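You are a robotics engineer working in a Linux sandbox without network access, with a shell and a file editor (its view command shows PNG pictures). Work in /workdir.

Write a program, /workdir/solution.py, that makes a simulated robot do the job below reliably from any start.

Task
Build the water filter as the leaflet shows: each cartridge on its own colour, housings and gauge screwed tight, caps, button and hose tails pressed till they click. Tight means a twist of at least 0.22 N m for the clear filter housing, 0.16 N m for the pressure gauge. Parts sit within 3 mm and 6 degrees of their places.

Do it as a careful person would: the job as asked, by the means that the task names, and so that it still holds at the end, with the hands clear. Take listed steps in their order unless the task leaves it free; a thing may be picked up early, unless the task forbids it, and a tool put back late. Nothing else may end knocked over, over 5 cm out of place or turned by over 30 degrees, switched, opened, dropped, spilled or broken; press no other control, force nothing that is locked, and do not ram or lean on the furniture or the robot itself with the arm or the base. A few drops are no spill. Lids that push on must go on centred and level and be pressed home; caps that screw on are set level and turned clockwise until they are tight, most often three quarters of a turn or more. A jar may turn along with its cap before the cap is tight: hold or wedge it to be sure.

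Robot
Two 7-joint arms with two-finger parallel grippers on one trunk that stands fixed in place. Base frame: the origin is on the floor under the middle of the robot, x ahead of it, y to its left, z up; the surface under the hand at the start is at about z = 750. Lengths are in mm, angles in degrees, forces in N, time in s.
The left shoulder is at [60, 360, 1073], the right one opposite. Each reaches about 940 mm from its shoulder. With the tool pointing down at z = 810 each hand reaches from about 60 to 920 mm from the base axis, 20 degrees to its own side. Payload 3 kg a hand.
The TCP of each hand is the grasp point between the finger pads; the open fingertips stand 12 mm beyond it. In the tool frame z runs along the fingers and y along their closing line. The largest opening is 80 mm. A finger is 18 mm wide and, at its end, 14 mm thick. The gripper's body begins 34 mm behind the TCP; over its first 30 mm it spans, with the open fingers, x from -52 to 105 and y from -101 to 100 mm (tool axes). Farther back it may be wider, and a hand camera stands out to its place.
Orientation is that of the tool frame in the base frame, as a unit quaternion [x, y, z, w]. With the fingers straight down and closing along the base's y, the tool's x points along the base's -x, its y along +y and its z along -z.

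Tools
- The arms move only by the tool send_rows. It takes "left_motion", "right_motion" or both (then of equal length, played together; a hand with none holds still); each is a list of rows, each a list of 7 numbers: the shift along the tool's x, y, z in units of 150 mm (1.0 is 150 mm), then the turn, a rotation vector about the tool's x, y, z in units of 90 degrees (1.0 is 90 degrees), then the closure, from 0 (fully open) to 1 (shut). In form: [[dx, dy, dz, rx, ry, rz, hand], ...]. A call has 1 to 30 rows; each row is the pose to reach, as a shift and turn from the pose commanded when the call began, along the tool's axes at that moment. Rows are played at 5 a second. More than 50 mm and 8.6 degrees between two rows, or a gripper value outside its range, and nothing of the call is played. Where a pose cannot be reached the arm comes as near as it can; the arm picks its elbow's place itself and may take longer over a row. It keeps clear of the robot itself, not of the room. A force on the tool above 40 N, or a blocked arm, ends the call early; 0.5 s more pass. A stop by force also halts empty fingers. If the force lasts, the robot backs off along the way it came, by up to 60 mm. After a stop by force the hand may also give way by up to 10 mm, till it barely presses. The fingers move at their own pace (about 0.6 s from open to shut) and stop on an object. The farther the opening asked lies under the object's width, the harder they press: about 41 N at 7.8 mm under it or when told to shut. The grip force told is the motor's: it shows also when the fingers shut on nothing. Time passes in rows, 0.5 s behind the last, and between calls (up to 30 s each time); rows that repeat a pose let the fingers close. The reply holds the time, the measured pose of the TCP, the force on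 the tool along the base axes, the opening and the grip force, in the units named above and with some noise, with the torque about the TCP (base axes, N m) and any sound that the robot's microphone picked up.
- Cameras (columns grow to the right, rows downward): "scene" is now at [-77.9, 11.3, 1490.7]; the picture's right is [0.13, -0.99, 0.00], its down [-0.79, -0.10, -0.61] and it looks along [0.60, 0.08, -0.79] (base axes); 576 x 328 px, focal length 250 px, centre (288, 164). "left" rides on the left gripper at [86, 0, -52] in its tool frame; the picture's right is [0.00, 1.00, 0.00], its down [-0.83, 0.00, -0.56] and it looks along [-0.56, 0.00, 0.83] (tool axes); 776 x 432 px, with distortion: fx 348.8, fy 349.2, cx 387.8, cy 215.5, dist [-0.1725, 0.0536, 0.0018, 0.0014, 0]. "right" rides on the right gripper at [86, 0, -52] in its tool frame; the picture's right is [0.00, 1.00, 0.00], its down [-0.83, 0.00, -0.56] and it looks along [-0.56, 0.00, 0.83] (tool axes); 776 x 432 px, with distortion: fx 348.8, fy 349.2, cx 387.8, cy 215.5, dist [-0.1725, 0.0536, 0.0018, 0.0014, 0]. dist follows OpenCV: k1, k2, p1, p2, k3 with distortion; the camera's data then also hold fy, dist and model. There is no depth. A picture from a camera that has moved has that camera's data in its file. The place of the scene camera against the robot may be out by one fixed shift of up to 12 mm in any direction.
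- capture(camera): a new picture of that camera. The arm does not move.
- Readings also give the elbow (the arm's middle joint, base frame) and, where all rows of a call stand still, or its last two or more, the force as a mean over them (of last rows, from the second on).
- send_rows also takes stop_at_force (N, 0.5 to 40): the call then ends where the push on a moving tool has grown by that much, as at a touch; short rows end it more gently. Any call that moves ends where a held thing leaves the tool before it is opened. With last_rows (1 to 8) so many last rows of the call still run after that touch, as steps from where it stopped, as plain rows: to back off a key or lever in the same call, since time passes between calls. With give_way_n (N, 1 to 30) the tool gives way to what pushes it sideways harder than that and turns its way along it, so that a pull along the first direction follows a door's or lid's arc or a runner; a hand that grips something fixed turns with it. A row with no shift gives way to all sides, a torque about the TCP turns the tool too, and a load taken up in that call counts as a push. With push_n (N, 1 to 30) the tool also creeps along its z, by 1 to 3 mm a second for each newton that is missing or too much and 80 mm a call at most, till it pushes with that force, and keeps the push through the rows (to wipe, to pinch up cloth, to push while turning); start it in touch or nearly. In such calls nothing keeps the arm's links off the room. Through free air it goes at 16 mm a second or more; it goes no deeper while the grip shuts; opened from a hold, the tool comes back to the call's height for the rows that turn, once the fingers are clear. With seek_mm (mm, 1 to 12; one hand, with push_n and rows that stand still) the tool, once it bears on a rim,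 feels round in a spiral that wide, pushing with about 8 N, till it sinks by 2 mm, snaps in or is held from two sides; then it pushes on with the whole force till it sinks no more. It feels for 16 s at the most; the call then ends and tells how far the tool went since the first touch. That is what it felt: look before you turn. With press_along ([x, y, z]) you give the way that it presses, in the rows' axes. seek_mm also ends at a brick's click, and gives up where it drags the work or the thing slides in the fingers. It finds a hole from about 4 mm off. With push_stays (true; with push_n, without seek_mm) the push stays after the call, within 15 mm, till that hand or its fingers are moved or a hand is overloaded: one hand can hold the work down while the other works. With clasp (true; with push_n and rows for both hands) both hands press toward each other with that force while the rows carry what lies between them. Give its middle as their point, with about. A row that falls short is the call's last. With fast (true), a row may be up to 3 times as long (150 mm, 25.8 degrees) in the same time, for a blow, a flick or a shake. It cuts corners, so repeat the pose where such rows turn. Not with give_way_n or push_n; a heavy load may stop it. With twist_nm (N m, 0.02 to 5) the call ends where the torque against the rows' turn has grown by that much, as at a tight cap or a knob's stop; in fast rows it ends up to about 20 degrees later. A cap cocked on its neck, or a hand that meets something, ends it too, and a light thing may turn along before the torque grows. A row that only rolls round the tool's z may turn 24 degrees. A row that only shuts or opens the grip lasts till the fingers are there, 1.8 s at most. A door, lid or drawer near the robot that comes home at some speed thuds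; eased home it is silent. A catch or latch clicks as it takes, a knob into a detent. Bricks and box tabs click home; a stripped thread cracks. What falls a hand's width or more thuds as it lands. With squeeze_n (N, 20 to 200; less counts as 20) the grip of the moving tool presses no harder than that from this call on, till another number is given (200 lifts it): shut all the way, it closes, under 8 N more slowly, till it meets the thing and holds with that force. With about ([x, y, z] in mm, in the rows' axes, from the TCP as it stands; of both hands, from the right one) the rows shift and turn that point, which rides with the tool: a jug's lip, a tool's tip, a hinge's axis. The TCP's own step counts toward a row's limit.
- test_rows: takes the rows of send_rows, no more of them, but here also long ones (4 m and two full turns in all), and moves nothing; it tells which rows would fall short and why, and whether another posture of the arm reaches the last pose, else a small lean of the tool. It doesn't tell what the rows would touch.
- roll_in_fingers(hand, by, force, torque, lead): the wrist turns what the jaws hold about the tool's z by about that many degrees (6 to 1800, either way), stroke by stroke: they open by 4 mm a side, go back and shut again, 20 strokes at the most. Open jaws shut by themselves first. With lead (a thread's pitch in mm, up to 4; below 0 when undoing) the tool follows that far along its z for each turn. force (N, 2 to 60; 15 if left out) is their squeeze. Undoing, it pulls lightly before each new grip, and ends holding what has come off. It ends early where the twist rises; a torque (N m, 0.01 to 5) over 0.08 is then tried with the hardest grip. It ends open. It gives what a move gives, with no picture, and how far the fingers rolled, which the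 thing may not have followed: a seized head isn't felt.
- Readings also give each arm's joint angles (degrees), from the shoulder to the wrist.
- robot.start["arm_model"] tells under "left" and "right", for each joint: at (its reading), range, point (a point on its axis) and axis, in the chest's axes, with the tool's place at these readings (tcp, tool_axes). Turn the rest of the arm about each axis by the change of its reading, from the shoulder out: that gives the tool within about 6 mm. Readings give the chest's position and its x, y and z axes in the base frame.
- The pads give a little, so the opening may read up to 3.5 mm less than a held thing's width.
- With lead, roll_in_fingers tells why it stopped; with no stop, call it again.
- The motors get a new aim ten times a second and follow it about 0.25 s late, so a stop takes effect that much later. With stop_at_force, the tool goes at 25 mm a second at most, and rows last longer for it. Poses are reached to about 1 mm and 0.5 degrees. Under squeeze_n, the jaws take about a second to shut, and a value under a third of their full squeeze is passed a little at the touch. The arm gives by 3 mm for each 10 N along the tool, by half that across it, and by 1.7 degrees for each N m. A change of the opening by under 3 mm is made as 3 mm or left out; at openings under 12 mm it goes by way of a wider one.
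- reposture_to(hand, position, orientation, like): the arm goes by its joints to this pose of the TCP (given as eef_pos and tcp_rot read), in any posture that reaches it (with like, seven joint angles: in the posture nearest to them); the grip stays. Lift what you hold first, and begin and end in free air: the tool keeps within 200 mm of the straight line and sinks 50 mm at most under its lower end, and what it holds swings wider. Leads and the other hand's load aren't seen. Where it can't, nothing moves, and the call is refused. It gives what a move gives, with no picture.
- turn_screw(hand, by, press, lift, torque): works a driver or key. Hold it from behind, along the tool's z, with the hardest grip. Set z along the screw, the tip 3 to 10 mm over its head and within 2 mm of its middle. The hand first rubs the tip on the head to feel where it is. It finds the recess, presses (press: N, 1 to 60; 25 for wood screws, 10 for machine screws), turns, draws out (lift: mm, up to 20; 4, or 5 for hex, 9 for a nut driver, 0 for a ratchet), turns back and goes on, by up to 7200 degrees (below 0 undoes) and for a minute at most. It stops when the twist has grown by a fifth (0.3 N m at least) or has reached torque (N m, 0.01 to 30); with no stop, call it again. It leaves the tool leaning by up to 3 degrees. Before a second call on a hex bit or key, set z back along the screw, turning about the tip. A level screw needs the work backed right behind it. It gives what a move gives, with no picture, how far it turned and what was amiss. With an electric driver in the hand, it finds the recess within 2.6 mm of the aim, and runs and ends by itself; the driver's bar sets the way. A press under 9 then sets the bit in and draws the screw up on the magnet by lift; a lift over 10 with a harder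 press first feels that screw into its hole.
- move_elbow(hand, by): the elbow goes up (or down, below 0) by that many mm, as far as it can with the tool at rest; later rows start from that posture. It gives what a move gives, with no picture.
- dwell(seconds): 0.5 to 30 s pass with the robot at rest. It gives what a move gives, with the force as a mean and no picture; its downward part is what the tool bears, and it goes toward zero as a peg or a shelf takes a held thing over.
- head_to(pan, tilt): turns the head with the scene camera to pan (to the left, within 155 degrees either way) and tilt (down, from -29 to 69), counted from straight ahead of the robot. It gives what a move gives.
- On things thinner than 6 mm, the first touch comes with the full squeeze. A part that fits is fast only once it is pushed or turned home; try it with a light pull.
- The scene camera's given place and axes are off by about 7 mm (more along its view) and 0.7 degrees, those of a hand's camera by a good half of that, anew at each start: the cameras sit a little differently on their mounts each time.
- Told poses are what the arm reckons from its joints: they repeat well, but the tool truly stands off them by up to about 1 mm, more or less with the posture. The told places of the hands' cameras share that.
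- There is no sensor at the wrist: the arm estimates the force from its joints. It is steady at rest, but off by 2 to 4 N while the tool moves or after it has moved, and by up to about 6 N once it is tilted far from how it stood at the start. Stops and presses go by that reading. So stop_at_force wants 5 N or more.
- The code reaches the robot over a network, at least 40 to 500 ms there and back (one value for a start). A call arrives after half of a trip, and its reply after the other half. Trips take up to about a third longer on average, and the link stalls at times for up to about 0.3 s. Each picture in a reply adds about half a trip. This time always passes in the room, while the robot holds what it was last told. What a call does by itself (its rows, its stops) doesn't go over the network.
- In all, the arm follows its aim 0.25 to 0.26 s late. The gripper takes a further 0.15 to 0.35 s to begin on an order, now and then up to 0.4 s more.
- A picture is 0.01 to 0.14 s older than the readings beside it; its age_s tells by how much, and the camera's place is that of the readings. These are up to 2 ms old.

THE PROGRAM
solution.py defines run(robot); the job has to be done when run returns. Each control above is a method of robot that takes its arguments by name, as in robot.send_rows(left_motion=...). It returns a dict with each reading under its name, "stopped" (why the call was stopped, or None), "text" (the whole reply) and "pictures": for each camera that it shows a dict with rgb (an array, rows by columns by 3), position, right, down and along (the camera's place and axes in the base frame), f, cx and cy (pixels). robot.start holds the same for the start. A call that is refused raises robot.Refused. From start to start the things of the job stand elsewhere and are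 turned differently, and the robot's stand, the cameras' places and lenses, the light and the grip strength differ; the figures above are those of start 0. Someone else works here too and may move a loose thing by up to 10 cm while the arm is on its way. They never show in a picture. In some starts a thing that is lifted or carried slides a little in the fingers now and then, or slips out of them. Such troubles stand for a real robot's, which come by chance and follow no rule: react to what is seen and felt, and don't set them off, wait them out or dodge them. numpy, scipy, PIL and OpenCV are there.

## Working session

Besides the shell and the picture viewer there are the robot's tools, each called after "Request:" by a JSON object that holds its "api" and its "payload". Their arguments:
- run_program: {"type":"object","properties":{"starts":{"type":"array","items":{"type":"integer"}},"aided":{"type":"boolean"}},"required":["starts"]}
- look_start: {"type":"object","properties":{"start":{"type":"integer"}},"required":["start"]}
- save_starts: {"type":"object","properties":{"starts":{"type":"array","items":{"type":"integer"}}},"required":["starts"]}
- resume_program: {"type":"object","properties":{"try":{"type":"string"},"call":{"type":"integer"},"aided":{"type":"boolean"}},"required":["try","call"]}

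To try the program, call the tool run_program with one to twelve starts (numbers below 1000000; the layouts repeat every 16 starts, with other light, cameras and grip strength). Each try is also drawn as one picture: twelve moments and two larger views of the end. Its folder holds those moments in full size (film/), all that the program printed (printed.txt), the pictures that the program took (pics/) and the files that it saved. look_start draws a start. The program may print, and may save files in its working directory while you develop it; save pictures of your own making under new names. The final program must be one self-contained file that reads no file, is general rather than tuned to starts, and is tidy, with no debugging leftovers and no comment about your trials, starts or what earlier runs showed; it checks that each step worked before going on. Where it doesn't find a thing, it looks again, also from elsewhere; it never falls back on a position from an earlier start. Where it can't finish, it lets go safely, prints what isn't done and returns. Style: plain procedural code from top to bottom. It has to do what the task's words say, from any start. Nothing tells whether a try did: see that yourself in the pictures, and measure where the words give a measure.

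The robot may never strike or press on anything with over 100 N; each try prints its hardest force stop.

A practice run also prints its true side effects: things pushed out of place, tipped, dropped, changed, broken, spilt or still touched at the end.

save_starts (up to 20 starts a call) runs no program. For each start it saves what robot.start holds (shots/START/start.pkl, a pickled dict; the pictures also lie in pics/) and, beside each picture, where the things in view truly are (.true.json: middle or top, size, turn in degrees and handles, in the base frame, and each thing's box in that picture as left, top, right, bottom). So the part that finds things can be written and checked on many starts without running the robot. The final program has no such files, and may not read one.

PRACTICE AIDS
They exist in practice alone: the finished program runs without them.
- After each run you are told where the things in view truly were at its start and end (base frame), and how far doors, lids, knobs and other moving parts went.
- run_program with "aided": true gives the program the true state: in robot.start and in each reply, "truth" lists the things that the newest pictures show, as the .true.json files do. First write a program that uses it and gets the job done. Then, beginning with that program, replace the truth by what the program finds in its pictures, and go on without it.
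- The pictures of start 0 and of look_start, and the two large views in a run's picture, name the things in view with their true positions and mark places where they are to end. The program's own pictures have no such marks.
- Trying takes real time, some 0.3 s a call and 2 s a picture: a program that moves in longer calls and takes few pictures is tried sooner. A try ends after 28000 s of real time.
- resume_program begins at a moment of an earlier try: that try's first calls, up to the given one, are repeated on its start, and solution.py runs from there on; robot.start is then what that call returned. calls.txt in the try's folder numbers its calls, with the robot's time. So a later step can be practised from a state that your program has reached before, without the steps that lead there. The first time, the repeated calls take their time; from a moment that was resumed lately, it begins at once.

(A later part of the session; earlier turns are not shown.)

```bash
cd /workdir; ls; wc -l src/*; cat mk.sh final.sh; cat src/a_head.py src/b_kin.py src/c_move.py
```

```text
__pycache__
dev0.py
e1.py
e2.py
e2h.py
e3.py
e4.py
e5.py
e6.py
final.sh
ld.py
lg.sh
lint.py
mk.sh
mont.py
ov.py
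pics
pm.py
pm2.py
rep.sh
runs
shots
sol.py
solution.py
src
src_018
src_020
st.py
start0
sub.py
t1.py
t10.py
t11.py
t12.py
t13.py
t14.py
t15.py
t16.py
t17.py
t18.py
t19.py
t2.py
t20.py
t21.py
t22.py
t23.py
t24.py
t25.py
t26.py
t27.py
t28.py
t3.py
t30.py
t31.py
t32.py
t4.py
t5.py
t6.py
t7.py
t8.py
t9.py
v
   67 src/a_head.py
   58 src/b_kin.py
  131 src/c_move.py
  160 src/d_cam.py
   54 src/dev.py
  139 src/e_model.py
  148 src/f_fit.py
  161 src/g_find.py
  120 src/h_clear.py
  173 src/i_look.py
  230 src/j_take.py
  261 src/k_mount.py
  108 src/l_run.py
 1810 total
#!/bin/bash
# mk.sh [exp.py] : solution.py = sources + dev helpers (+ experiment)
cd /workdir; (echo "import os;os.environ['OMP_NUM_THREADS']=os.environ['OPENBLAS_NUM_THREADS']='1'"; cat src/[a-y]_*.py src/dev.py $1) > solution.py; python3 -m py_compile solution.py
#!/bin/bash
# final.sh : solution.py = sources without dev lines
cd /workdir; cat src/[a-y]_*.py | grep -v '#DEV' > solution.py; python3 -m py_compile solution.py; python3 lint.py solution.py
import cv2
import numpy as np
from scipy.spatial import cKDTree
from scipy.spatial.transform import Rotation

HANDS = ("left", "right")
OTHER = {"left": "right", "right": "left"}
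SIDE = {"left": 1.0, "right": -1.0}
UP = np.array([0.0, 0.0, 1.0])
DOWN = np.diag([-1.0, 1.0, -1.0])           # fingers down, camera towards the robot

S = {}                                      # the robot, its last readings and all that is known of the bench


class Trouble(Exception):
    """A step did not go as planned."""


# ---------------------------------------------------------------- geometry

def unit(v):
    v = np.asarray(v, float)
    return v / np.maximum(np.linalg.norm(v, axis=-1, keepdims=True), 1e-9)


def turn(axis, degrees):
    return Rotation.from_rotvec(unit(axis) * np.radians(degrees)).as_matrix()


def rotvec(matrix):
    return Rotation.from_matrix(matrix).as_rotvec(degrees=True)


def from_rotvec(degrees):
    return Rotation.from_rotvec(np.array(degrees, float), degrees=True).as_matrix()


def angle_of(matrix):
    return np.linalg.norm(rotvec(matrix), axis=-1)


def angle_between(a, b):
    return float(np.degrees(np.arccos(np.clip(unit(a) @ unit(b), -1, 1))))


def heading(degrees):
    a = np.radians(degrees)
    return np.stack([np.cos(a), np.sin(a), np.zeros_like(a)], -1)


def frame(z, x):
    """The axes with this z, and with x as near to the given one as can be."""
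    z = unit(z)
    y = unit(np.cross(z, x))
    return np.stack([np.cross(y, z), y, z], -1)


def tool_down(yaw, lean=0.0):
    """The tool pointing down, turned by yaw; lean tips the camera's view towards straight down."""
    return turn(UP, yaw) @ turn([0, 1, 0], lean) @ DOWN


def swing(a, b):
    """The shortest turn that takes direction a to direction b."""
    axis = np.cross(a, b)
    return turn(axis, angle_between(a, b)) if np.linalg.norm(axis) > 1e-7 else np.eye(3)


# ---------------------------------------------------------------- arm kinematics

def forward(hand, q):
    """For joint angles (n, 7): the TCPs, the tool axes, and a point on each joint and its axis."""
    model = S["arms"][hand]
    q = np.radians(np.atleast_2d(q) - model["at"])
    rot, shift = np.tile(np.eye(3), (len(q), 1, 1)), np.tile(S["chest"], (len(q), 1))
    points, axes = [], []
    for j in range(7):
        point, axis = model["point"][j], model["axis"][j]
        points.append(rot @ point + shift)
        axes.append(rot @ axis)
        k = np.array([[0, -axis[2], axis[1]], [axis[2], 0, -axis[0]], [-axis[1], axis[0], 0]])
        rot = rot @ (np.eye(3) + np.sin(q[:, j, None, None]) * k + (1 - np.cos(q[:, j, None, None])) * (k @ k))
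        shift = points[-1] - rot @ point
    return rot @ model["tcp"] + shift, rot @ model["tool_axes"].T, np.stack(points, 1), np.stack(axes, 1)


def inverse(hand, p, rot, q, rounds=32):
    """Joint angles for the poses (n), starting at q, and how awkward each posture is (infinite: out of reach)."""
    low, high = S["arms"][hand]["range"].T
    p, rot = np.reshape(p, (-1, 3)), np.reshape(rot, (-1, 3, 3))
    q = np.array(np.broadcast_to(q, (len(p), 7)), float)
    for step in range(rounds + 1):
        tcp, tool, points, axes = forward(hand, q)
        miss = np.hstack([(p - tcp) / 300, Rotation.from_matrix(rot @ tool.transpose(0, 2, 1)).as_rotvec()])
        if step == rounds:
            break
        jac = np.concatenate([np.cross(axes, tcp[:, None] - points) / 300, axes], 2)
        solver = jac @ np.linalg.inv(jac.transpose(0, 2, 1) @ jac + 4e-4 * np.eye(6))
        drift = np.zeros_like(q)
        if step < rounds - 6:
            drift = 0.25 * (np.exp((low - q) / 18) - np.exp((q - high) / 18))
            drift[:, 2] -= 0.12 * np.radians(q[:, 2])
        miss = miss - np.einsum("nji,nj->ni", jac, drift)
        change = np.degrees(drift + np.einsum("nji,ni->nj", solver, miss))
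        change /= np.maximum(1, np.abs(change).max(1, keepdims=True) / 15)
        q = np.clip(q + change, low + 1, high - 1)
    room = np.minimum(q - low, high - q)
    room[:, 3] = np.minimum(room[:, 3], q[:, 3] - 32)
    awkward = ((np.maximum(30 - room, 0) / 8) ** 2).sum(1) + (q[:, 2] / 15) ** 2
    return q, np.where((np.linalg.norm(miss, axis=1) < 0.004) & (room.min(1) > 4), awkward, np.inf)


def postures(hand, p, rot):
    """The easiest elbow-up posture for each pose, and how awkward it is."""
    p, rot = np.reshape(p, (-1, 3)), np.reshape(rot, (-1, 3, 3))
    low, high = S["arms"][hand]["range"][6]
    bearing = np.degrees(np.arctan2(p[:, 1] - 360 * SIDE[hand], p[:, 0] - 60))
    seed = np.tile([0.0, 5, 0, 120, 0, 60, 0], (len(p), 1))
    seed[:, 0] = -SIDE[hand] * bearing
    _, tool, _, _ = forward(hand, seed)
    rest = Rotation.from_matrix(tool.transpose(0, 2, 1) @ rot).as_quat()
    roll = SIDE[hand] * -np.degrees(2 * np.arctan2(rest[:, 2], rest[:, 3]))
    seed[:, 6] = np.clip((roll - (low + high) / 2 + 180) % 360 - 180 + (low + high) / 2, low + 5, high - 5)
    return inverse(hand, p, rot, seed)


# ---------------------------------------------------------------- moving

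def call(name, **arguments):
    try:
        reply = getattr(S["robot"], name)(**arguments)
    except S["robot"].Refused as refusal:
        raise Trouble(f"{name} was refused: {refusal}")
    if "left_eef_pos" in reply:
        S["reading"] = reply
    heard = " ".join(text for text in reply["text"].splitlines() if text.startswith("heard"))
    S["clicked"] |= "snap" in heard or "click" in heard
    trace_call(name, arguments, reply)  #DEV
    return reply


def reading(hand, what):
    return np.array(S["reading"][f"{hand}_{what}"], float)


def tool_pose(hand):
    return reading(hand, "eef_pos"), Rotation.from_quat(reading(hand, "tcp_rot")).as_matrix()


def aimed_pose(hand):
    """The pose that rows count from: between the last one asked for and the measured one."""
    p, rot = tool_pose(hand)
    aim = S["aim"].get(hand)
    if aim is None or np.linalg.norm(aim[0] - p) > 3 or angle_of(aim[1] @ rot.T) > 1.5:
        return p, rot
    return p + 0.6 * (aim[0] - p), from_rotvec(0.6 * rotvec(aim[1] @ rot.T)) @ rot


def arrived(hand, p, rot):
    here = tool_pose(hand)
    return np.linalg.norm(here[0] - p) < 4 and angle_of(here[1] @ rot.T) < 3


def send_rows(hand, steps, **options):
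    """Play steps of a shift (mm) and a turn (degrees) along the tool's axes, and an opening (mm)."""
    rows = [[*(float(v) / 150 for v in shift), *(float(v) / 90 for v in spin), float(np.clip(1 - gap / 80, 0, 1))]
            for shift, spin, gap in steps]
    S["aim"][hand], S["gap"][hand], S["busy"] = None, steps[-1][2], hand
    reply = call("send_rows", **{hand + "_motion": rows}, **options)
    if held(hand) and S["gap"][hand] == 0 and reading(hand, "opening") < held(hand)["width"] - 3:
        held(hand)["width"] = reading(hand, "opening")
        raise Trouble(f"the {held(hand)['kind']} has slipped")
    return reply


def send(hand, poses, **options):
    """Play these poses (base frame). Tells whether the call was stopped."""
    for first in range(0, len(poses), 30):
        (p0, rot0), some = aimed_pose(hand), poses[first:first + 30]
        if send_rows(hand, [(rot0.T @ (p - p0), rotvec(rot0.T @ rot), S["gap"][hand]) for p, rot in some], **options)["stopped"]:
            return True
        S["aim"][hand] = None if "push_n" in options else some[-1]
        if first + 30 < len(poses) and not arrived(hand, *some[-1]):
            return True
    return False


def line(start, end, step=40.0):
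    """Poses along the straight way from start to end."""
    (p0, rot0), (p1, rot1) = start, end
    w = rotvec(rot1 @ rot0.T)
    n = int(max(np.linalg.norm(p1 - p0) / step, np.linalg.norm(w) / 7)) + 1
    return [(p0 + (p1 - p0) * i / n, from_rotvec(w * i / n) @ rot0) for i in range(1, n + 1)]


def move(hand, p, rot, step=30.0):
    """Go straight to a pose through free air."""
    if send(hand, line(aimed_pose(hand), (p, rot), step) + [(p, rot)]):
        raise Trouble(f"the {hand} hand was stopped on its way")


def feel_to(hand, p, rot, step=5.0):
    """Come into line with a pose and go to it along the fingers, ending at a touch. Tells how far short it fell."""
    for _ in range(2):
        start = aimed_pose(hand)
        far = (p - start[0]) @ rot[:, 2]
        above, near = (p - rot[:, 2] * far, rot), (p - rot[:, 2] * min(far, 4), rot)
        stopped = send(hand, line(start, above, 5) + line(above, near, step) + line(near, (p, rot), 1.5), stop_at_force=7)
        short = float((p - tool_pose(hand)[0]) @ rot[:, 2])
        if not stopped or short < 1.5 or reading(hand, "force") @ rot[:, 2] < -5:
            break
    return short


def pull_free(hand, poses):
    """Play poses that lead away from the work, and come back if something heavy hangs on the hand."""
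    start, before = aimed_pose(hand), reading(hand, "force")[2]
    if send(hand, poses, stop_at_force=7) and reading(hand, "force")[2] > min(before, 0) - 5:
        send(hand, line(aimed_pose(hand), poses[-1], 5))
    if reading(hand, "force")[2] < min(before, 0) - 5:
        send(hand, line(aimed_pose(hand), start, 3))
        return False
    return True


def back_off(hand, far):
    p, rot = aimed_pose(hand)
    move(hand, p - rot[:, 2] * far, rot, step=20)


def grip(hand, gap, squeeze=200):
    """Open or shut the fingers, and tell the opening."""
    S["gap"][hand] = gap
    for _ in range(2):
        if not send(hand, [aimed_pose(hand)], squeeze_n=squeeze):
            break
    return float(reading(hand, "opening"))


def go_by_joints(hand, p, rot):
    quaternion, like = Rotation.from_matrix(rot).as_quat(), postures(hand, p, rot)[0][0]
    S["aim"][hand], S["busy"] = None, hand
    if call("reposture_to", hand=hand, position=p.tolist(), orientation=quaternion.tolist(), like=like.tolist())["stopped"]:
        raise Trouble(f"the {hand} arm was stopped on its way")


def begin(robot):
    start = robot.start
    S.update(robot=robot, reading=start, aim={}, gap={hand: 80.0 for hand in HANDS}, busy=HANDS[0], clicked=False, spot=None,
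             failed=[], lost=set(), step=None, fix={}, mount={}, gain={}, things=[], leaflet=[], fixtures=[], chest=np.array(start["chest position"], float),
             arms={hand: {k: np.array(v) for k, v in start["arm_model"][hand].items()} for hand in HANDS})
    for hand in HANDS:
        S["arms"][hand]["axis"] = unit(S["arms"][hand]["axis"])
        picture, (p, rot) = start["pictures"][hand], tool_pose(hand)
        S["mount"][hand] = (rot.T @ (np.array(picture["position"]) - p),
                            rot.T @ np.array([picture[k] for k in ("right", "down", "along")]).T)
```

```bash
cd /workdir; cat src/d_cam.py src/e_model.py src/f_fit.py
```

```text
# ---------------------------------------------------------------- cameras

def make_view(picture, hand=None):
    """A picture with its camera. For a hand camera the tool's pose at the moment of the picture is kept."""
    view = dict(hand=hand, rgb=picture["rgb"], smooth=cv2.GaussianBlur(picture["rgb"].astype(np.float32), (0, 0), 0.7),
                told=np.array(picture["position"], float),
                told_axes=Rotation.from_matrix(np.array([picture[k] for k in ("right", "down", "along")]).T).as_matrix(),
                focal=np.array([picture["f"], picture.get("fy", picture["f"])]),
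                centre=np.array([picture["cx"], picture["cy"]]) - 0.5,
                dist=np.array(picture.get("dist", np.zeros(5)), float))
    if hand:
        place, axes = S["mount"][hand]
        view["tool_axes"] = view["told_axes"] @ axes.T
        view["tcp"] = view["told"] - view["tool_axes"] @ place
        view["gap"] = float(reading(hand, "opening"))
    return correct(view, S["fix"].get(hand, np.zeros(6)))


def correct(view, fix):
    """Shift (mm) and turn (degrees) the camera from its told place, in its own axes."""
    view["eye"] = view["told"] + view["told_axes"] @ fix[:3]
    view["axes"] = view["told_axes"] @ from_rotvec(fix[3:])
    return view


def project(view, points):
    """Pixels of points (..., 3); what is behind the camera or far aside gets a place outside the picture."""
    c = (points - view["eye"]) @ view["axes"]
    z = np.maximum(c[..., 2], 1e-3)
    x, y = np.clip(c[..., 0] / z, -3, 3), np.clip(c[..., 1] / z, -3, 3)
    k1, k2, p1, p2, _ = view["dist"]
    r2 = x * x + y * y
    bend = 1 + k1 * r2 + k2 * r2 * r2
    return np.stack([x * bend + 2 * p1 * x * y + p2 * (r2 + 2 * x * x),
                     y * bend + p1 * (r2 + 2 * y * y) + 2 * p2 * x * y], -1) * view["focal"] + view["centre"]


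def in_picture(view, px, border=4):
    return ((px > border) & (px < np.array(view["rgb"].shape[1::-1]) - 1 - border)).all(-1)


def camera_rays(view, pixels):
    k = np.array([[view["focal"][0], 0, view["centre"][0]], [0, view["focal"][1], view["centre"][1]], [0, 0, 1]])
    flat = cv2.undistortPointsIter(np.array(pixels, float).reshape(-1, 1, 2), k, view["dist"], None, None,
                                   (cv2.TERM_CRITERIA_COUNT, 25, 0))[:, 0]
    return unit(np.hstack([flat, np.ones((len(flat), 1))]))


def meet(eye_a, ray_a, eye_b, ray_b):
    """For pairs of rays: their miss as an angle, and the point where they come closest."""
    normal, span = np.cross(ray_a, ray_b), eye_b - eye_a
    size = np.maximum((normal * normal).sum(-1), 1e-9)
    far_a, far_b = (np.cross(span, ray_b) * normal).sum(-1) / size, (np.cross(span, ray_a) * normal).sum(-1) / size
    miss = (span * normal).sum(-1) / np.sqrt(size) / np.maximum(np.hypot(far_a, far_b), 50)
    return miss, (eye_a + ray_a * far_a[:, None] + eye_b + ray_b * far_b[:, None]) / 2


def matched_rays(views):
    """Features seen in two pictures: the numbers of the pictures and the rays in the cameras' axes."""
    sift, found = cv2.SIFT_create(1500, contrastThreshold=0.012, enable_precise_upscale=True), []
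    for view in views:
        keys, looks = sift.detectAndCompute(cv2.cvtColor(view["rgb"], cv2.COLOR_RGB2GRAY), None)
        keep = [i for i, key in enumerate(keys) if key.size < 14]
        found.append((camera_rays(view, [keys[i].pt for i in keep]), looks[keep]))
    pairs = []
    for i, a in enumerate(views):
        for j, b in enumerate(views[:i]):
            if np.linalg.norm(a["eye"] - b["eye"]) < 40:
                continue
            best = cv2.BFMatcher().knnMatch(found[i][1], found[j][1], k=2)
            good = np.array([(m.queryIdx, m.trainIdx) for m, n in best if m.distance < 0.75 * n.distance], int).reshape(-1, 2)
            ray_a, ray_b = found[i][0][good[:, 0]], found[j][0][good[:, 1]]
            miss, points = meet(a["eye"], ray_a @ a["axes"].T, b["eye"], ray_b @ b["axes"].T)
            keep = (np.abs(miss) < 0.035) & (points[:, 2] > 700) & (points[:, 2] < np.minimum(a["eye"], b["eye"])[2] - 90)
            keep &= ((ray_a @ a["axes"].T) * (ray_b @ b["axes"].T)).sum(1) < 0.99
            pairs += [(i, j, *ra, *rb) for ra, rb in zip(ray_a[keep], ray_b[keep])]
    pairs = np.array(pairs).reshape(-1, 8)
    return pairs[:, 0].astype(int), pairs[:, 1].astype(int), pairs[:, 2:5], pairs[:, 5:]


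def sample(image, pixels):
    pixels = np.asarray(pixels, np.float32)
    flat = pixels.reshape(-1, 2)
    flat = np.pad(flat, ((0, -len(flat) % 512 or 512 * (len(flat) == 0)), (0, 0))).reshape(-1, 512, 2)
    values = cv2.remap(image, flat, None, cv2.INTER_LINEAR, borderMode=cv2.BORDER_REPLICATE)
    return values.reshape((-1,) + image.shape[2:])[:pixels.size // 2].reshape(pixels.shape[:-1] + image.shape[2:])


def edge_pixels(view, edges):
    """Pixels and outward normals of edge points, each given as (point, step along the edge, step outward)."""
    px = project(view, edges)
    normal = unit(px[:, 1] - px[:, 0])[:, ::-1] * [1, -1]
    return px[:, 0], normal * np.sign(((px[:, 2] - px[:, 0]) * normal).sum(1))[:, None]


def pad_edges(view):
    """The four edges of each black finger pad that the hand's own camera sees well."""
    along, edges = np.linspace(0, 1, 8)[:, None], []
    for side in (-1, 1):
        for a, b, out in (((8.34, 9.41, -3.6), (8.34, 9.41, 7.9), (0, 1, 0)), ((6.3, 8.06, -5.56), (-6.3, 8.06, -5.56), (0, 1, 0)),
                          ((8.34, 2.5, 9.94), (8.34, 7.9, 9.94), (0, 0, 1)), ((-8.34, 1.5, -5.56), (-8.34, 6.6, -5.56), (-1, 0, 0))):
            p = np.array(a) * (1 - along) + np.array(b) * along + [0, view["gap"] / 2, 0]
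            edges.append(np.stack([p, p + 0.02 * (np.array(b) - a), p + 0.3 * np.array(out)], 1) * [1, side, 1])
    return edge_pixels(view, view["tcp"] + np.concatenate(edges) @ view["tool_axes"].T)


def find_pads(views):
    """Where the pads' edges are in the mean of one hand's pictures, in which all but the fingers is blurred."""
    grey = cv2.GaussianBlur(np.mean([view["rgb"].mean(2) for view in views], 0).astype(np.float32) + 1, (0, 0), 1)
    shifts = np.stack(np.meshgrid(np.arange(-45, 46.0), np.arange(-45, 46.0)), -1).reshape(-1, 1, 2)
    steps, found = np.arange(-7, 7.01, 0.25), []
    for px, normal in zip(*(np.split(a, 2) for a in pad_edges(views[0]))):
        bright = lambda out: np.log(sample(grey, px + shifts + out * normal))
        px = px + shifts[(np.minimum(bright(2.5) - bright(-2.5), 0.7) - 0.5 * bright(-4)).mean(1).argmax()]
        profile = sample(grey, px[:, None] + normal[:, None] * steps[:, None])
        found.append(px + normal * peak_centre(profile[:, 4:] - profile[:, :-4], steps[2:-2])[:, None])
    return np.concatenate(found)


def peak_centre(strength, steps, best=None):
    """For each row, the middle of its highest (or the given) peak."""
    best = strength.argmax(1) if best is None else best
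    weight = np.maximum(strength - 0.6 * strength[np.arange(len(best)), best, None], 0) + 1e-9
    weight = weight * (np.abs(steps - steps[best, None]) < 2.1)
    return (weight * steps).sum(1) / weight.sum(1)


def calibrate(views):
    """Find how the hand cameras really sit, from features seen in several pictures and from the finger pads."""
    i, j, ray_a, ray_b = matched_rays(views)
    told, axes = np.array([v["told"] for v in views]), np.array([v["told_axes"] for v in views])
    hand_of = np.array([HANDS.index(v["hand"]) for v in views])
    own = [[v for v in views if v["hand"] == hand] for hand in HANDS]
    pads = [find_pads(group) for group in own]

    def misses(x):
        fixes = x[:12].reshape(2, 6)[hand_of] + x[12:].reshape(-1, 6)
        eyes, turned = told + np.einsum("nij,nj->ni", axes, fixes[:, :3]), axes @ from_rotvec(fixes[:, 3:])
        miss, points = meet(eyes[i], np.einsum("nij,nj->ni", turned[i], ray_a), eyes[j], np.einsum("nij,nj->ni", turned[j], ray_b))
        rows = [350 * miss]
        for group, found, fix in zip(own, pads, x[:12].reshape(2, 6)):
            px, normal = pad_edges(correct(group[0], fix))
            rows.append(((found - px) * normal).sum(1))
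        return np.concatenate(rows), points

    spread = np.r_[np.tile([3, 3, 4, 0.3, 0.3, 0.3], 2), np.tile([0.3, 0.3, 0.3, 0.03, 0.03, 0.03], len(views))]
    x = np.zeros(len(spread))
    for n, scale in enumerate((15, 10, 6, 4, 3, 2, 1.5, 1, 0.7, 0.7, 0.7, 0.7)):
        miss, points = misses(x)
        if n % 4 == 0:
            jac = np.stack([(misses(x + 0.05 * e)[0] - miss) / 0.05 for e in np.eye(len(x))], 1)
        weight = 1 / (scale ** 2 + miss ** 2)
        x -= np.linalg.solve(jac.T @ (jac * weight[:, None]) + np.diag(spread ** -2), jac.T @ (weight * miss) + x / spread ** 2)
    for group, hand, fix in zip(own, HANDS, x[:12].reshape(2, 6)):
        S["fix"][hand] = fix
        for view in group:
            correct(view, fix)
    return points[np.abs(miss[:len(i)]) < 0.7]



# ---------------------------------------------------------------- the things' shapes

TABLE_Z, MAT_Z, PUCK_Z = 750.0, 757.0, 769.3
# Round parts, from the socket up, as tubes: colour, inner radius, outer radius, from, to.
SHAPES = {
    "button": [("yellow", 0, 9.65, 0.4, 16.5), ("hole", 0, 3.8, 0, 0.4)],
    "tail": [("brass", 0, 8.55, 0.2, 16.2), ("brass", 0, 4.8, 16.2, 31.4), ("brass", 0, 4.3, 31.4, 35.8),
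             ("hole", 0, 4.0, 0, 0.2), ("hole", 0, 2.4, 35.8, 36)],
    "gauge": [("steel", 0, 18.4, 12.5, 27.8), ("white", 0, 18.2, 27.8, 28.1), ("brass", 0, 10.5, 0, 12.5)],
    "ring": [("red", 23.1, 27.45, 0.7, 4.4)],
    "cap": [("green", 0, 12.55, 0.2, 13.3), ("hole", 0, 5, 0, 0.2)],
    "housing": [("pale", 0, 18.3, 135.7, 151.7), ("pale", 23, 27.9, 0.7, 13.4), ("clear", 0, 27, 13.4, 135.7)],
    "pin": [("wood", 0, 4.3, 0, 8)],
}
COLOURS = ("white", "black", "orange")
for colour in COLOURS:
    SHAPES[colour] = [(colour, 0, 16, 7, 92), (colour, 0, 16.45, 92, 98.8), ("steel", 0, 5, 98.8, 105.8),
                      ("white" if colour == "white" else "steel", 0, 16.1, 0.4, 7), ("hole", 0, 6, 0, 0.4)]
# The base in its own axes: half length, half width, corner radius and height of the slab, and what stands on it.
HALF_X, HALF_Y, CORNER, SLAB = 134.4, 65.3, 20.0, 30.0
BOSSES = {"white": (-85.0, 21.0), "black": (0.0, 21.0), "orange": (85.0, 21.0)}
PEGS = {"in": (-107.0, -43.0), "gauge": (-42.5, -43.0), "button": (42.5, -43.0), "out": (107.0, -43.0)}
BOSS_TOP, SPIGOT_TOP, PEG_TOP = 46.0, 66.0, 40.0


def new_thing(kind, p, rot):
    """A thing: p is the middle of its foot or socket, and the last column of rot is its axis."""
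    return dict(kind=kind, p=np.array(p, float), rot=np.array(rot, float), on=None)


def things_of(kind):
    return [thing for thing in S["things"] if thing["kind"] == kind]


def held(hand):
    return next((thing for thing in S["things"] if thing["on"] == hand), None)


def forget(thing):
    S["things"] = [other for other in S["things"] if other is not thing]
    S["lost"].add(thing["kind"])


def carrier_pose(carrier):
    return tool_pose(carrier) if carrier in HANDS else (S["base"]["p"], S["base"]["rot"])


def attach(thing, carrier):
    """From now on the thing goes along with a hand or with the base."""
    p, rot = carrier_pose(carrier)
    thing.update(on=carrier, local=(rot.T @ (thing["p"] - p), rot.T @ thing["rot"]))


def follow():
    """Bring the places of held and mounted things up to date."""
    for thing in S["things"]:
        if thing["on"]:
            p, rot = carrier_pose(thing["on"])
            thing["p"], thing["rot"] = p + rot @ thing["local"][0], rot @ thing["local"][1]


def tilt_of(thing):
    return angle_between(thing["rot"][:, 2], UP)


def height_of(kind):
    return max(tube[-1] for tube in own_tubes(kind))


def radius_of(kind):
    return max(tube[4] for tube in own_tubes(kind))


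def middle(thing):
    return thing["p"] + thing["rot"][:, 2] * height_of(thing["kind"]) / 2


def own_tubes(kind):
    """Colour, x, y, inner radius, outer radius, from, to."""
    if kind != "base":
        return [(c, 0, 0, *sizes) for c, *sizes in SHAPES[kind]]
    tubes = [("blue", x * (HALF_X - CORNER), y * (HALF_Y - CORNER), 0, CORNER, 2.2, SLAB - 1) for x in (-1, 1) for y in (-1, 1)]
    for colour, (x, y) in BOSSES.items():
        tubes += [("white", x, y, 0, 21.7, SLAB + 1, BOSS_TOP - 0.6), (colour, x, y, 0, 18.3, BOSS_TOP - 0.6, BOSS_TOP),
                  (colour, x, y, 0, 5.7, BOSS_TOP, SPIGOT_TOP - 0.6)]
    return tubes + [({"gauge": "brass", "button": "white"}.get(name, "steel"), x, y, 0, 3.3, SLAB, PEG_TOP - 0.6)
                    for name, (x, y) in PEGS.items()]


def lowest(thing):
    axis = thing["rot"][:, 2]
    return thing["p"][2] + min(min(z0 * axis[2], z1 * axis[2]) - outer * np.hypot(*axis[:2])
                               for _, _, _, _, outer, z0, z1 in own_tubes(thing["kind"]))


def finger_boxes(gap):
    """Lower and upper corners in the tool's axes."""
    half = gap / 2
    boxes = [((-9, half, -6), (9, half + 14.5, 12)), ((-10, half + 8, -14), (10, half + 21, -5)),
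             ((-11, half + 11, -34), (11, half + 27, -14))]
    return boxes + [((a[0], -b[1], a[2]), (b[0], -a[1], b[2])) for a, b in boxes]


def solids(things, clear_too=False):
    """The tubes (colour, foot, axis, radii, length) and boxes (colour, place, axes, corners) of these things."""
    tubes, boxes = [], []
    for thing in things:
        p, rot = thing["p"], thing["rot"]
        tubes += [(c, p + rot @ (x, y, z0), rot[:, 2], inner, outer, z1 - z0)
                  for c, x, y, inner, outer, z0, z1 in own_tubes(thing["kind"]) if clear_too or c != "clear"]
        if thing["kind"] == "base":
            boxes += [("blue", p, rot, (-x, -y, 2.2), (x, y, SLAB - 1)) for x, y in ((HALF_X, HALF_Y - CORNER), (HALF_X - CORNER, HALF_Y))]
    return tubes, boxes


def cast(eye, targets, tubes, boxes):
    """For rays from the eye through the targets: the number of the first solid met (-1: none) and how far it is."""
    d, far = unit(targets - eye), [np.full((len(targets), 1), 1e6)]
    with np.errstate(invalid="ignore", divide="ignore"):
        if tubes:
            foot, axis, inner, outer, length = (np.array(column) for column in list(zip(*tubes))[1:])
            o = eye - foot
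            oz, dz = (o * axis).sum(1), d @ axis.T
            a, b, c = 1 - dz * dz + 1e-14, d @ o.T - oz * dz, (o * o).sum(1) - oz * oz
            root, hole = np.sqrt(b * b - a * (c - outer ** 2)), np.sqrt(b * b - a * (c - inner ** 2))
            enter = np.maximum((-b - root) / a, np.minimum(-oz / dz, (length - oz) / dz))
            leave = np.minimum((-b + root) / a, np.maximum(-oz / dz, (length - oz) / dz))
            enter = np.where((enter > (-b - hole) / a) & (enter < (-b + hole) / a), (-b + hole) / a, enter)
            far.append(np.where((enter < leave) & (enter > 0), enter, np.inf))
        if boxes:
            p, rot, low, high = (np.array(column, float) for column in list(zip(*boxes))[1:])
            o, e = np.einsum("bi,bij->jb", eye - p, rot)[:, None], d @ rot.transpose(2, 1, 0)
            one, two = (low.T[:, None] - o) / e, (high.T[:, None] - o) / e
            enter, leave = np.minimum(one, two).max(0), np.maximum(one, two).min(0)
            far.append(np.where((enter < leave) & (enter > 0), enter, np.inf))
    far = np.hstack(far)
    return far.argmin(1) - 1, far.min(1)


# ---------------------------------------------------------------- fitting shapes to pictures

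# Bounds of log(red / green), log(green / blue) and log(brightness), with the mat as the measure of the light.
TINTS = {
    "blue": (-1.3, -0.2, -1.1, -0.28, -1.5, 1.2), "green": (-1.5, -0.25, 0.2, 1.5, -1.5, 1.2),
    "red": (0.7, 2.0, -0.2, 0.45, -1.5, 1.2), "orange": (0.38, 0.9, 0.45, 1.8, -1.2, 1.2),
    "yellow": (0.0, 0.37, 0.58, 2.6, -1.0, 1.2), "brass": (0.0, 0.47, 0.58, 2.4, -1.3, 1.2),
    "white": (-0.06, 0.18, -0.12, 0.22, -0.05, 1.5), "black": (-0.1, 0.25, -0.2, 0.25, -3.0, -0.55),
    "steel": (-0.15, 0.2, -0.15, 0.3, -0.7, 1.2), "mat": (-0.22, 0.0, -0.2, 0.08, -0.9, 0.45),
    "clear": (-0.32, -0.15, -0.22, 0.0, -0.6, 0.5), "olive": (-0.14, 0.03, 0.03, 0.2, -0.5, 0.5),
    "pale": (-0.13, 0.18, -0.13, 0.22, 0.05, 1.5), "wood": (0.1, 0.6, 0.15, 0.7, -1.0, 1.0), "hole": (-2, 2, -2, 3, -3.0, -0.6),
}
SOFTNESS = np.array([0.1, 0.12, 0.3])


def tints_at(view, px):
    rgb = sample(view["smooth"], px) * S["gain"].get(view["hand"], 1.0) + 6
    return np.log(np.stack([rgb[..., 0] / rgb[..., 1], rgb[..., 1] / rgb[..., 2], rgb.mean(-1) / 96], -1))


def likeness(tints, bounds):
    bounds = np.asarray(bounds)
    return np.clip((np.minimum(tints - bounds[..., ::2], bounds[..., 1::2] - tints) / SOFTNESS).min(-1) + 0.5, 0, 1)


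def balance(views, spot):
    """Set each camera's gains so that the mat round this spot gets its usual colour."""
    points = spot + np.stack(np.meshgrid(np.arange(-120, 60, 6), np.arange(-300, 330, 6), 0), -1).reshape(-1, 3)
    for hand in {view["hand"] for view in views}:
        rgb = np.concatenate([sample(view["smooth"], project(view, points))[in_picture(view, project(view, points))]
                              for view in views if view["hand"] == hand]) + 1
        grey = np.abs(np.log(rgb[:, 0] / rgb[:, 2]) + 0.2) < 0.35
        S["gain"][hand] = np.array([80, 90, 100]) / np.median(rgb[grey] if grey.any() else rgb, 0)


def screens(view, things):
    """The solids that may hide something from this camera: the things and its own fingers."""
    tubes, boxes = solids(things)
    return tubes, boxes + [("finger", view["tcp"], view["tool_axes"], np.subtract(low, 1.0), np.add(high, 1.0))
                           for low, high in finger_boxes(view["gap"])]


def edge_points(eye, tubes, boxes):
    """Points on the rims and sides of solids, with the edge's direction and the solid's number."""
    points, along, owner = [], [], []
    for n, (_, foot, axis, inner, outer, length) in enumerate(tubes):
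        toward, side, _ = frame(axis, eye - foot + 1e-3).T
        for radius in (inner, outer)[inner == 0:]:
            angle = np.linspace(0, 2 * np.pi, int(10 + radius), endpoint=False)[:, None] + 0.1
            for z in (0, length)[length < 1:]:
                points.append(foot + axis * z + radius * (toward * np.cos(angle) + side * np.sin(angle)))
                along.append(side * np.cos(angle) - toward * np.sin(angle))
        steps, lean = np.arange(2, length - 1, 2.5 + length / 25)[:, None], min(outer / abs((eye - foot) @ toward), 1)
        for sign in (-1, 1):
            points.append(foot + axis * steps + outer * (toward * lean + side * sign * np.sqrt(1 - lean ** 2)))
            along.append(axis + 0 * steps)
        owner += [n] * (sum(map(len, points)) - len(owner))
    for n, (_, p, rot, low, high) in enumerate(boxes):
        k = int(high[0] == HALF_X)
        steps = np.arange(low[k] + 4, high[k], 9.0)[:, None]
        for across in (low[1 - k], high[1 - k]):
            for z in (low[2], high[2]):
                points.append(p + rot[:, k] * steps + rot[:, 1 - k] * across + rot[:, 2] * z)
                along.append(rot[:, k] + 0 * steps)
        owner += [n - len(boxes)] * (sum(map(len, points)) - len(owner))
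    return np.concatenate(points), np.concatenate(along), np.array(owner)


def outline(view, thing, hiding):
    """The thing's edges that this camera sees: points, outward normals, colours, and which of them are mere shading."""
    tubes, boxes = solids([thing])
    points, along, owner = edge_points(view["eye"], tubes, boxes)
    keep = in_picture(view, project(view, points), 6)
    points, along, owner = points[keep], along[keep], owner[keep]
    tubes, boxes = tubes + hiding[0], hiding[1] + boxes
    owner = owner % (len(tubes) + len(boxes))
    colours = np.array([solid[0] for solid in tubes + boxes] + ["none"])
    far, normal = np.linalg.norm(points - view["eye"], axis=1), unit(np.cross(along, points - view["eye"]))
    aside = normal * (far / view["focal"][0])[:, None]
    met, depth = cast(view["eye"], np.concatenate([points + k * aside for k in (-0.4, 0.4, -2.5, 2.5)]), tubes, boxes)
    met, depth = met.reshape(4, -1), depth.reshape(4, -1)
    flip = met[0] != owner
    met, normal = np.where(flip, met[[1, 0, 3, 2]], met), np.where(flip[:, None], -normal, normal)
    seen, hidden = colours[met], far - np.where(flip, depth[[1, 0]], depth[:2])
    crease = (met == owner).all(0) & (hidden < 1.5).all(0) & (thing["kind"] not in ("base", "ring"))
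    keep = (met[0] == owner) & (seen[0] != seen[1]) & (hidden[1] < 3) & (seen[2] == seen[0]) & (seen[3] != "finger") | crease
    return points[keep], normal[keep], seen[0][keep], (crease | (seen[0] == "steel"))[keep]


def measure(view, points, normal, colours, shading, reach):
    """For each edge point: how far out (mm) the picture has the edge, px per mm there, and how well it shows (0 to 1)."""
    px = project(view, points)
    out = project(view, points + normal) - px
    scale, steps = np.linalg.norm(out, axis=1), np.arange(-reach - 2, reach + 2.1, 0.5)
    line_px = px[:, None] + (out / scale[:, None])[:, None] * steps[:, None]
    like = likeness(tints_at(view, line_px), np.array([TINTS[c] for c in colours])[:, None])
    rgb = sample(view["smooth"], line_px)
    slope = np.linalg.norm(rgb[:, 5:-3] - rgb[:, 3:-5], axis=-1)
    contrast = np.linalg.norm(rgb[:, 6:-2] - rgb[:, 2:-6], axis=-1) / (np.linalg.norm(rgb[:, 4:-4], axis=-1) + 20)
    beyond = np.where(shading[:, None], np.where(colours[:, None] == "steel", 0.7, like[:, 8:]), 1.15 - like[:, 8:])
    worth = np.minimum(contrast, 0.25) * 4 * (0.15 + like[:, :-8]) * beyond / 1.32
    steps, rows = steps[4:-4], np.arange(len(px))
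    best = (worth * np.exp(-0.5 * (steps / reach) ** 2) * (slope + 1) ** 0.3).argmax(1)
    best = np.where(np.abs(steps - steps[best, None]) < 1.1, slope, 0).argmax(1)
    return peak_centre(slope, steps, best) / scale, scale, worth[rows, best]


def others(thing, view):
    """The solids in front of which or behind which the thing may lie in this view."""
    span = lambda one: np.degrees((height_of(one["kind"]) / 2 + (125 if one["kind"] == "base" else 30))
                                  / np.linalg.norm(middle(one) - view["eye"]))
    return screens(view, [other for other in S["things"] if other is not thing and span(other) + span(thing)
                          > angle_between(middle(other) - view["eye"], middle(thing) - view["eye"])])


def displace(thing, pivot, shift, rot):
    thing["p"], thing["rot"] = pivot + shift + rot @ (thing["p"] - pivot), rot @ thing["rot"]


def fit(thing, views, spread, axes=np.eye(3), reaches=(8, 5, 3, 2, 2)):
    """Move the thing so that its edges lie on the pictures' edges. The spread (mm and degrees, in these axes) tells
    how far it may be from where it is thought to be. Notes the share of its outline that was found, and the evidence."""
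    hiding, whole = [others(thing, view) for view in views], np.zeros(6)
    both = np.kron(np.eye(2), axes)
    prior = both @ np.diag(np.array(spread, float) ** -2) @ both.T
    thing.update(score=0.0, evidence=0.0)
    for reach in reaches:
        pivot, rows = middle(thing), [np.zeros((0, 9))]
        for view, screen in zip(views, hiding):
            points, normal, colours, shading = outline(view, thing, screen)
            if len(points):
                out, scale, worth = measure(view, points, normal, colours, shading, reach)
                jac = np.hstack([normal, np.radians(np.cross(points - pivot, normal))])
                rows.append(np.column_stack([jac * scale[:, None], out * scale, worth, shading]))
        rows, step = np.concatenate(rows), np.zeros(6)
        jac, miss, worth, clear = rows[:, :6], rows[:, 6], rows[:, 7], rows[:, 8] == 0
        if clear.sum() < 6:
            return thing
        for width in (1.0, 0.6, 0.4, 0.3):
            weight = worth / (1 + ((miss - jac @ step) / (width * reach)) ** 2) ** 2
            step = np.linalg.solve(jac.T @ (jac * weight[:, None]) + prior, jac.T @ (weight * miss) - prior @ whole)
        displace(thing, pivot, step[:3], from_rotvec(step[3:]))
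        whole += step
    found = worth * np.exp(-0.5 * (miss - jac @ step) ** 2)
    thing.update(score=float(found[clear].sum() / (clear.sum() + 4)), evidence=float((found - np.where(clear, 0.3, 0.12)).sum()))
    return thing
```

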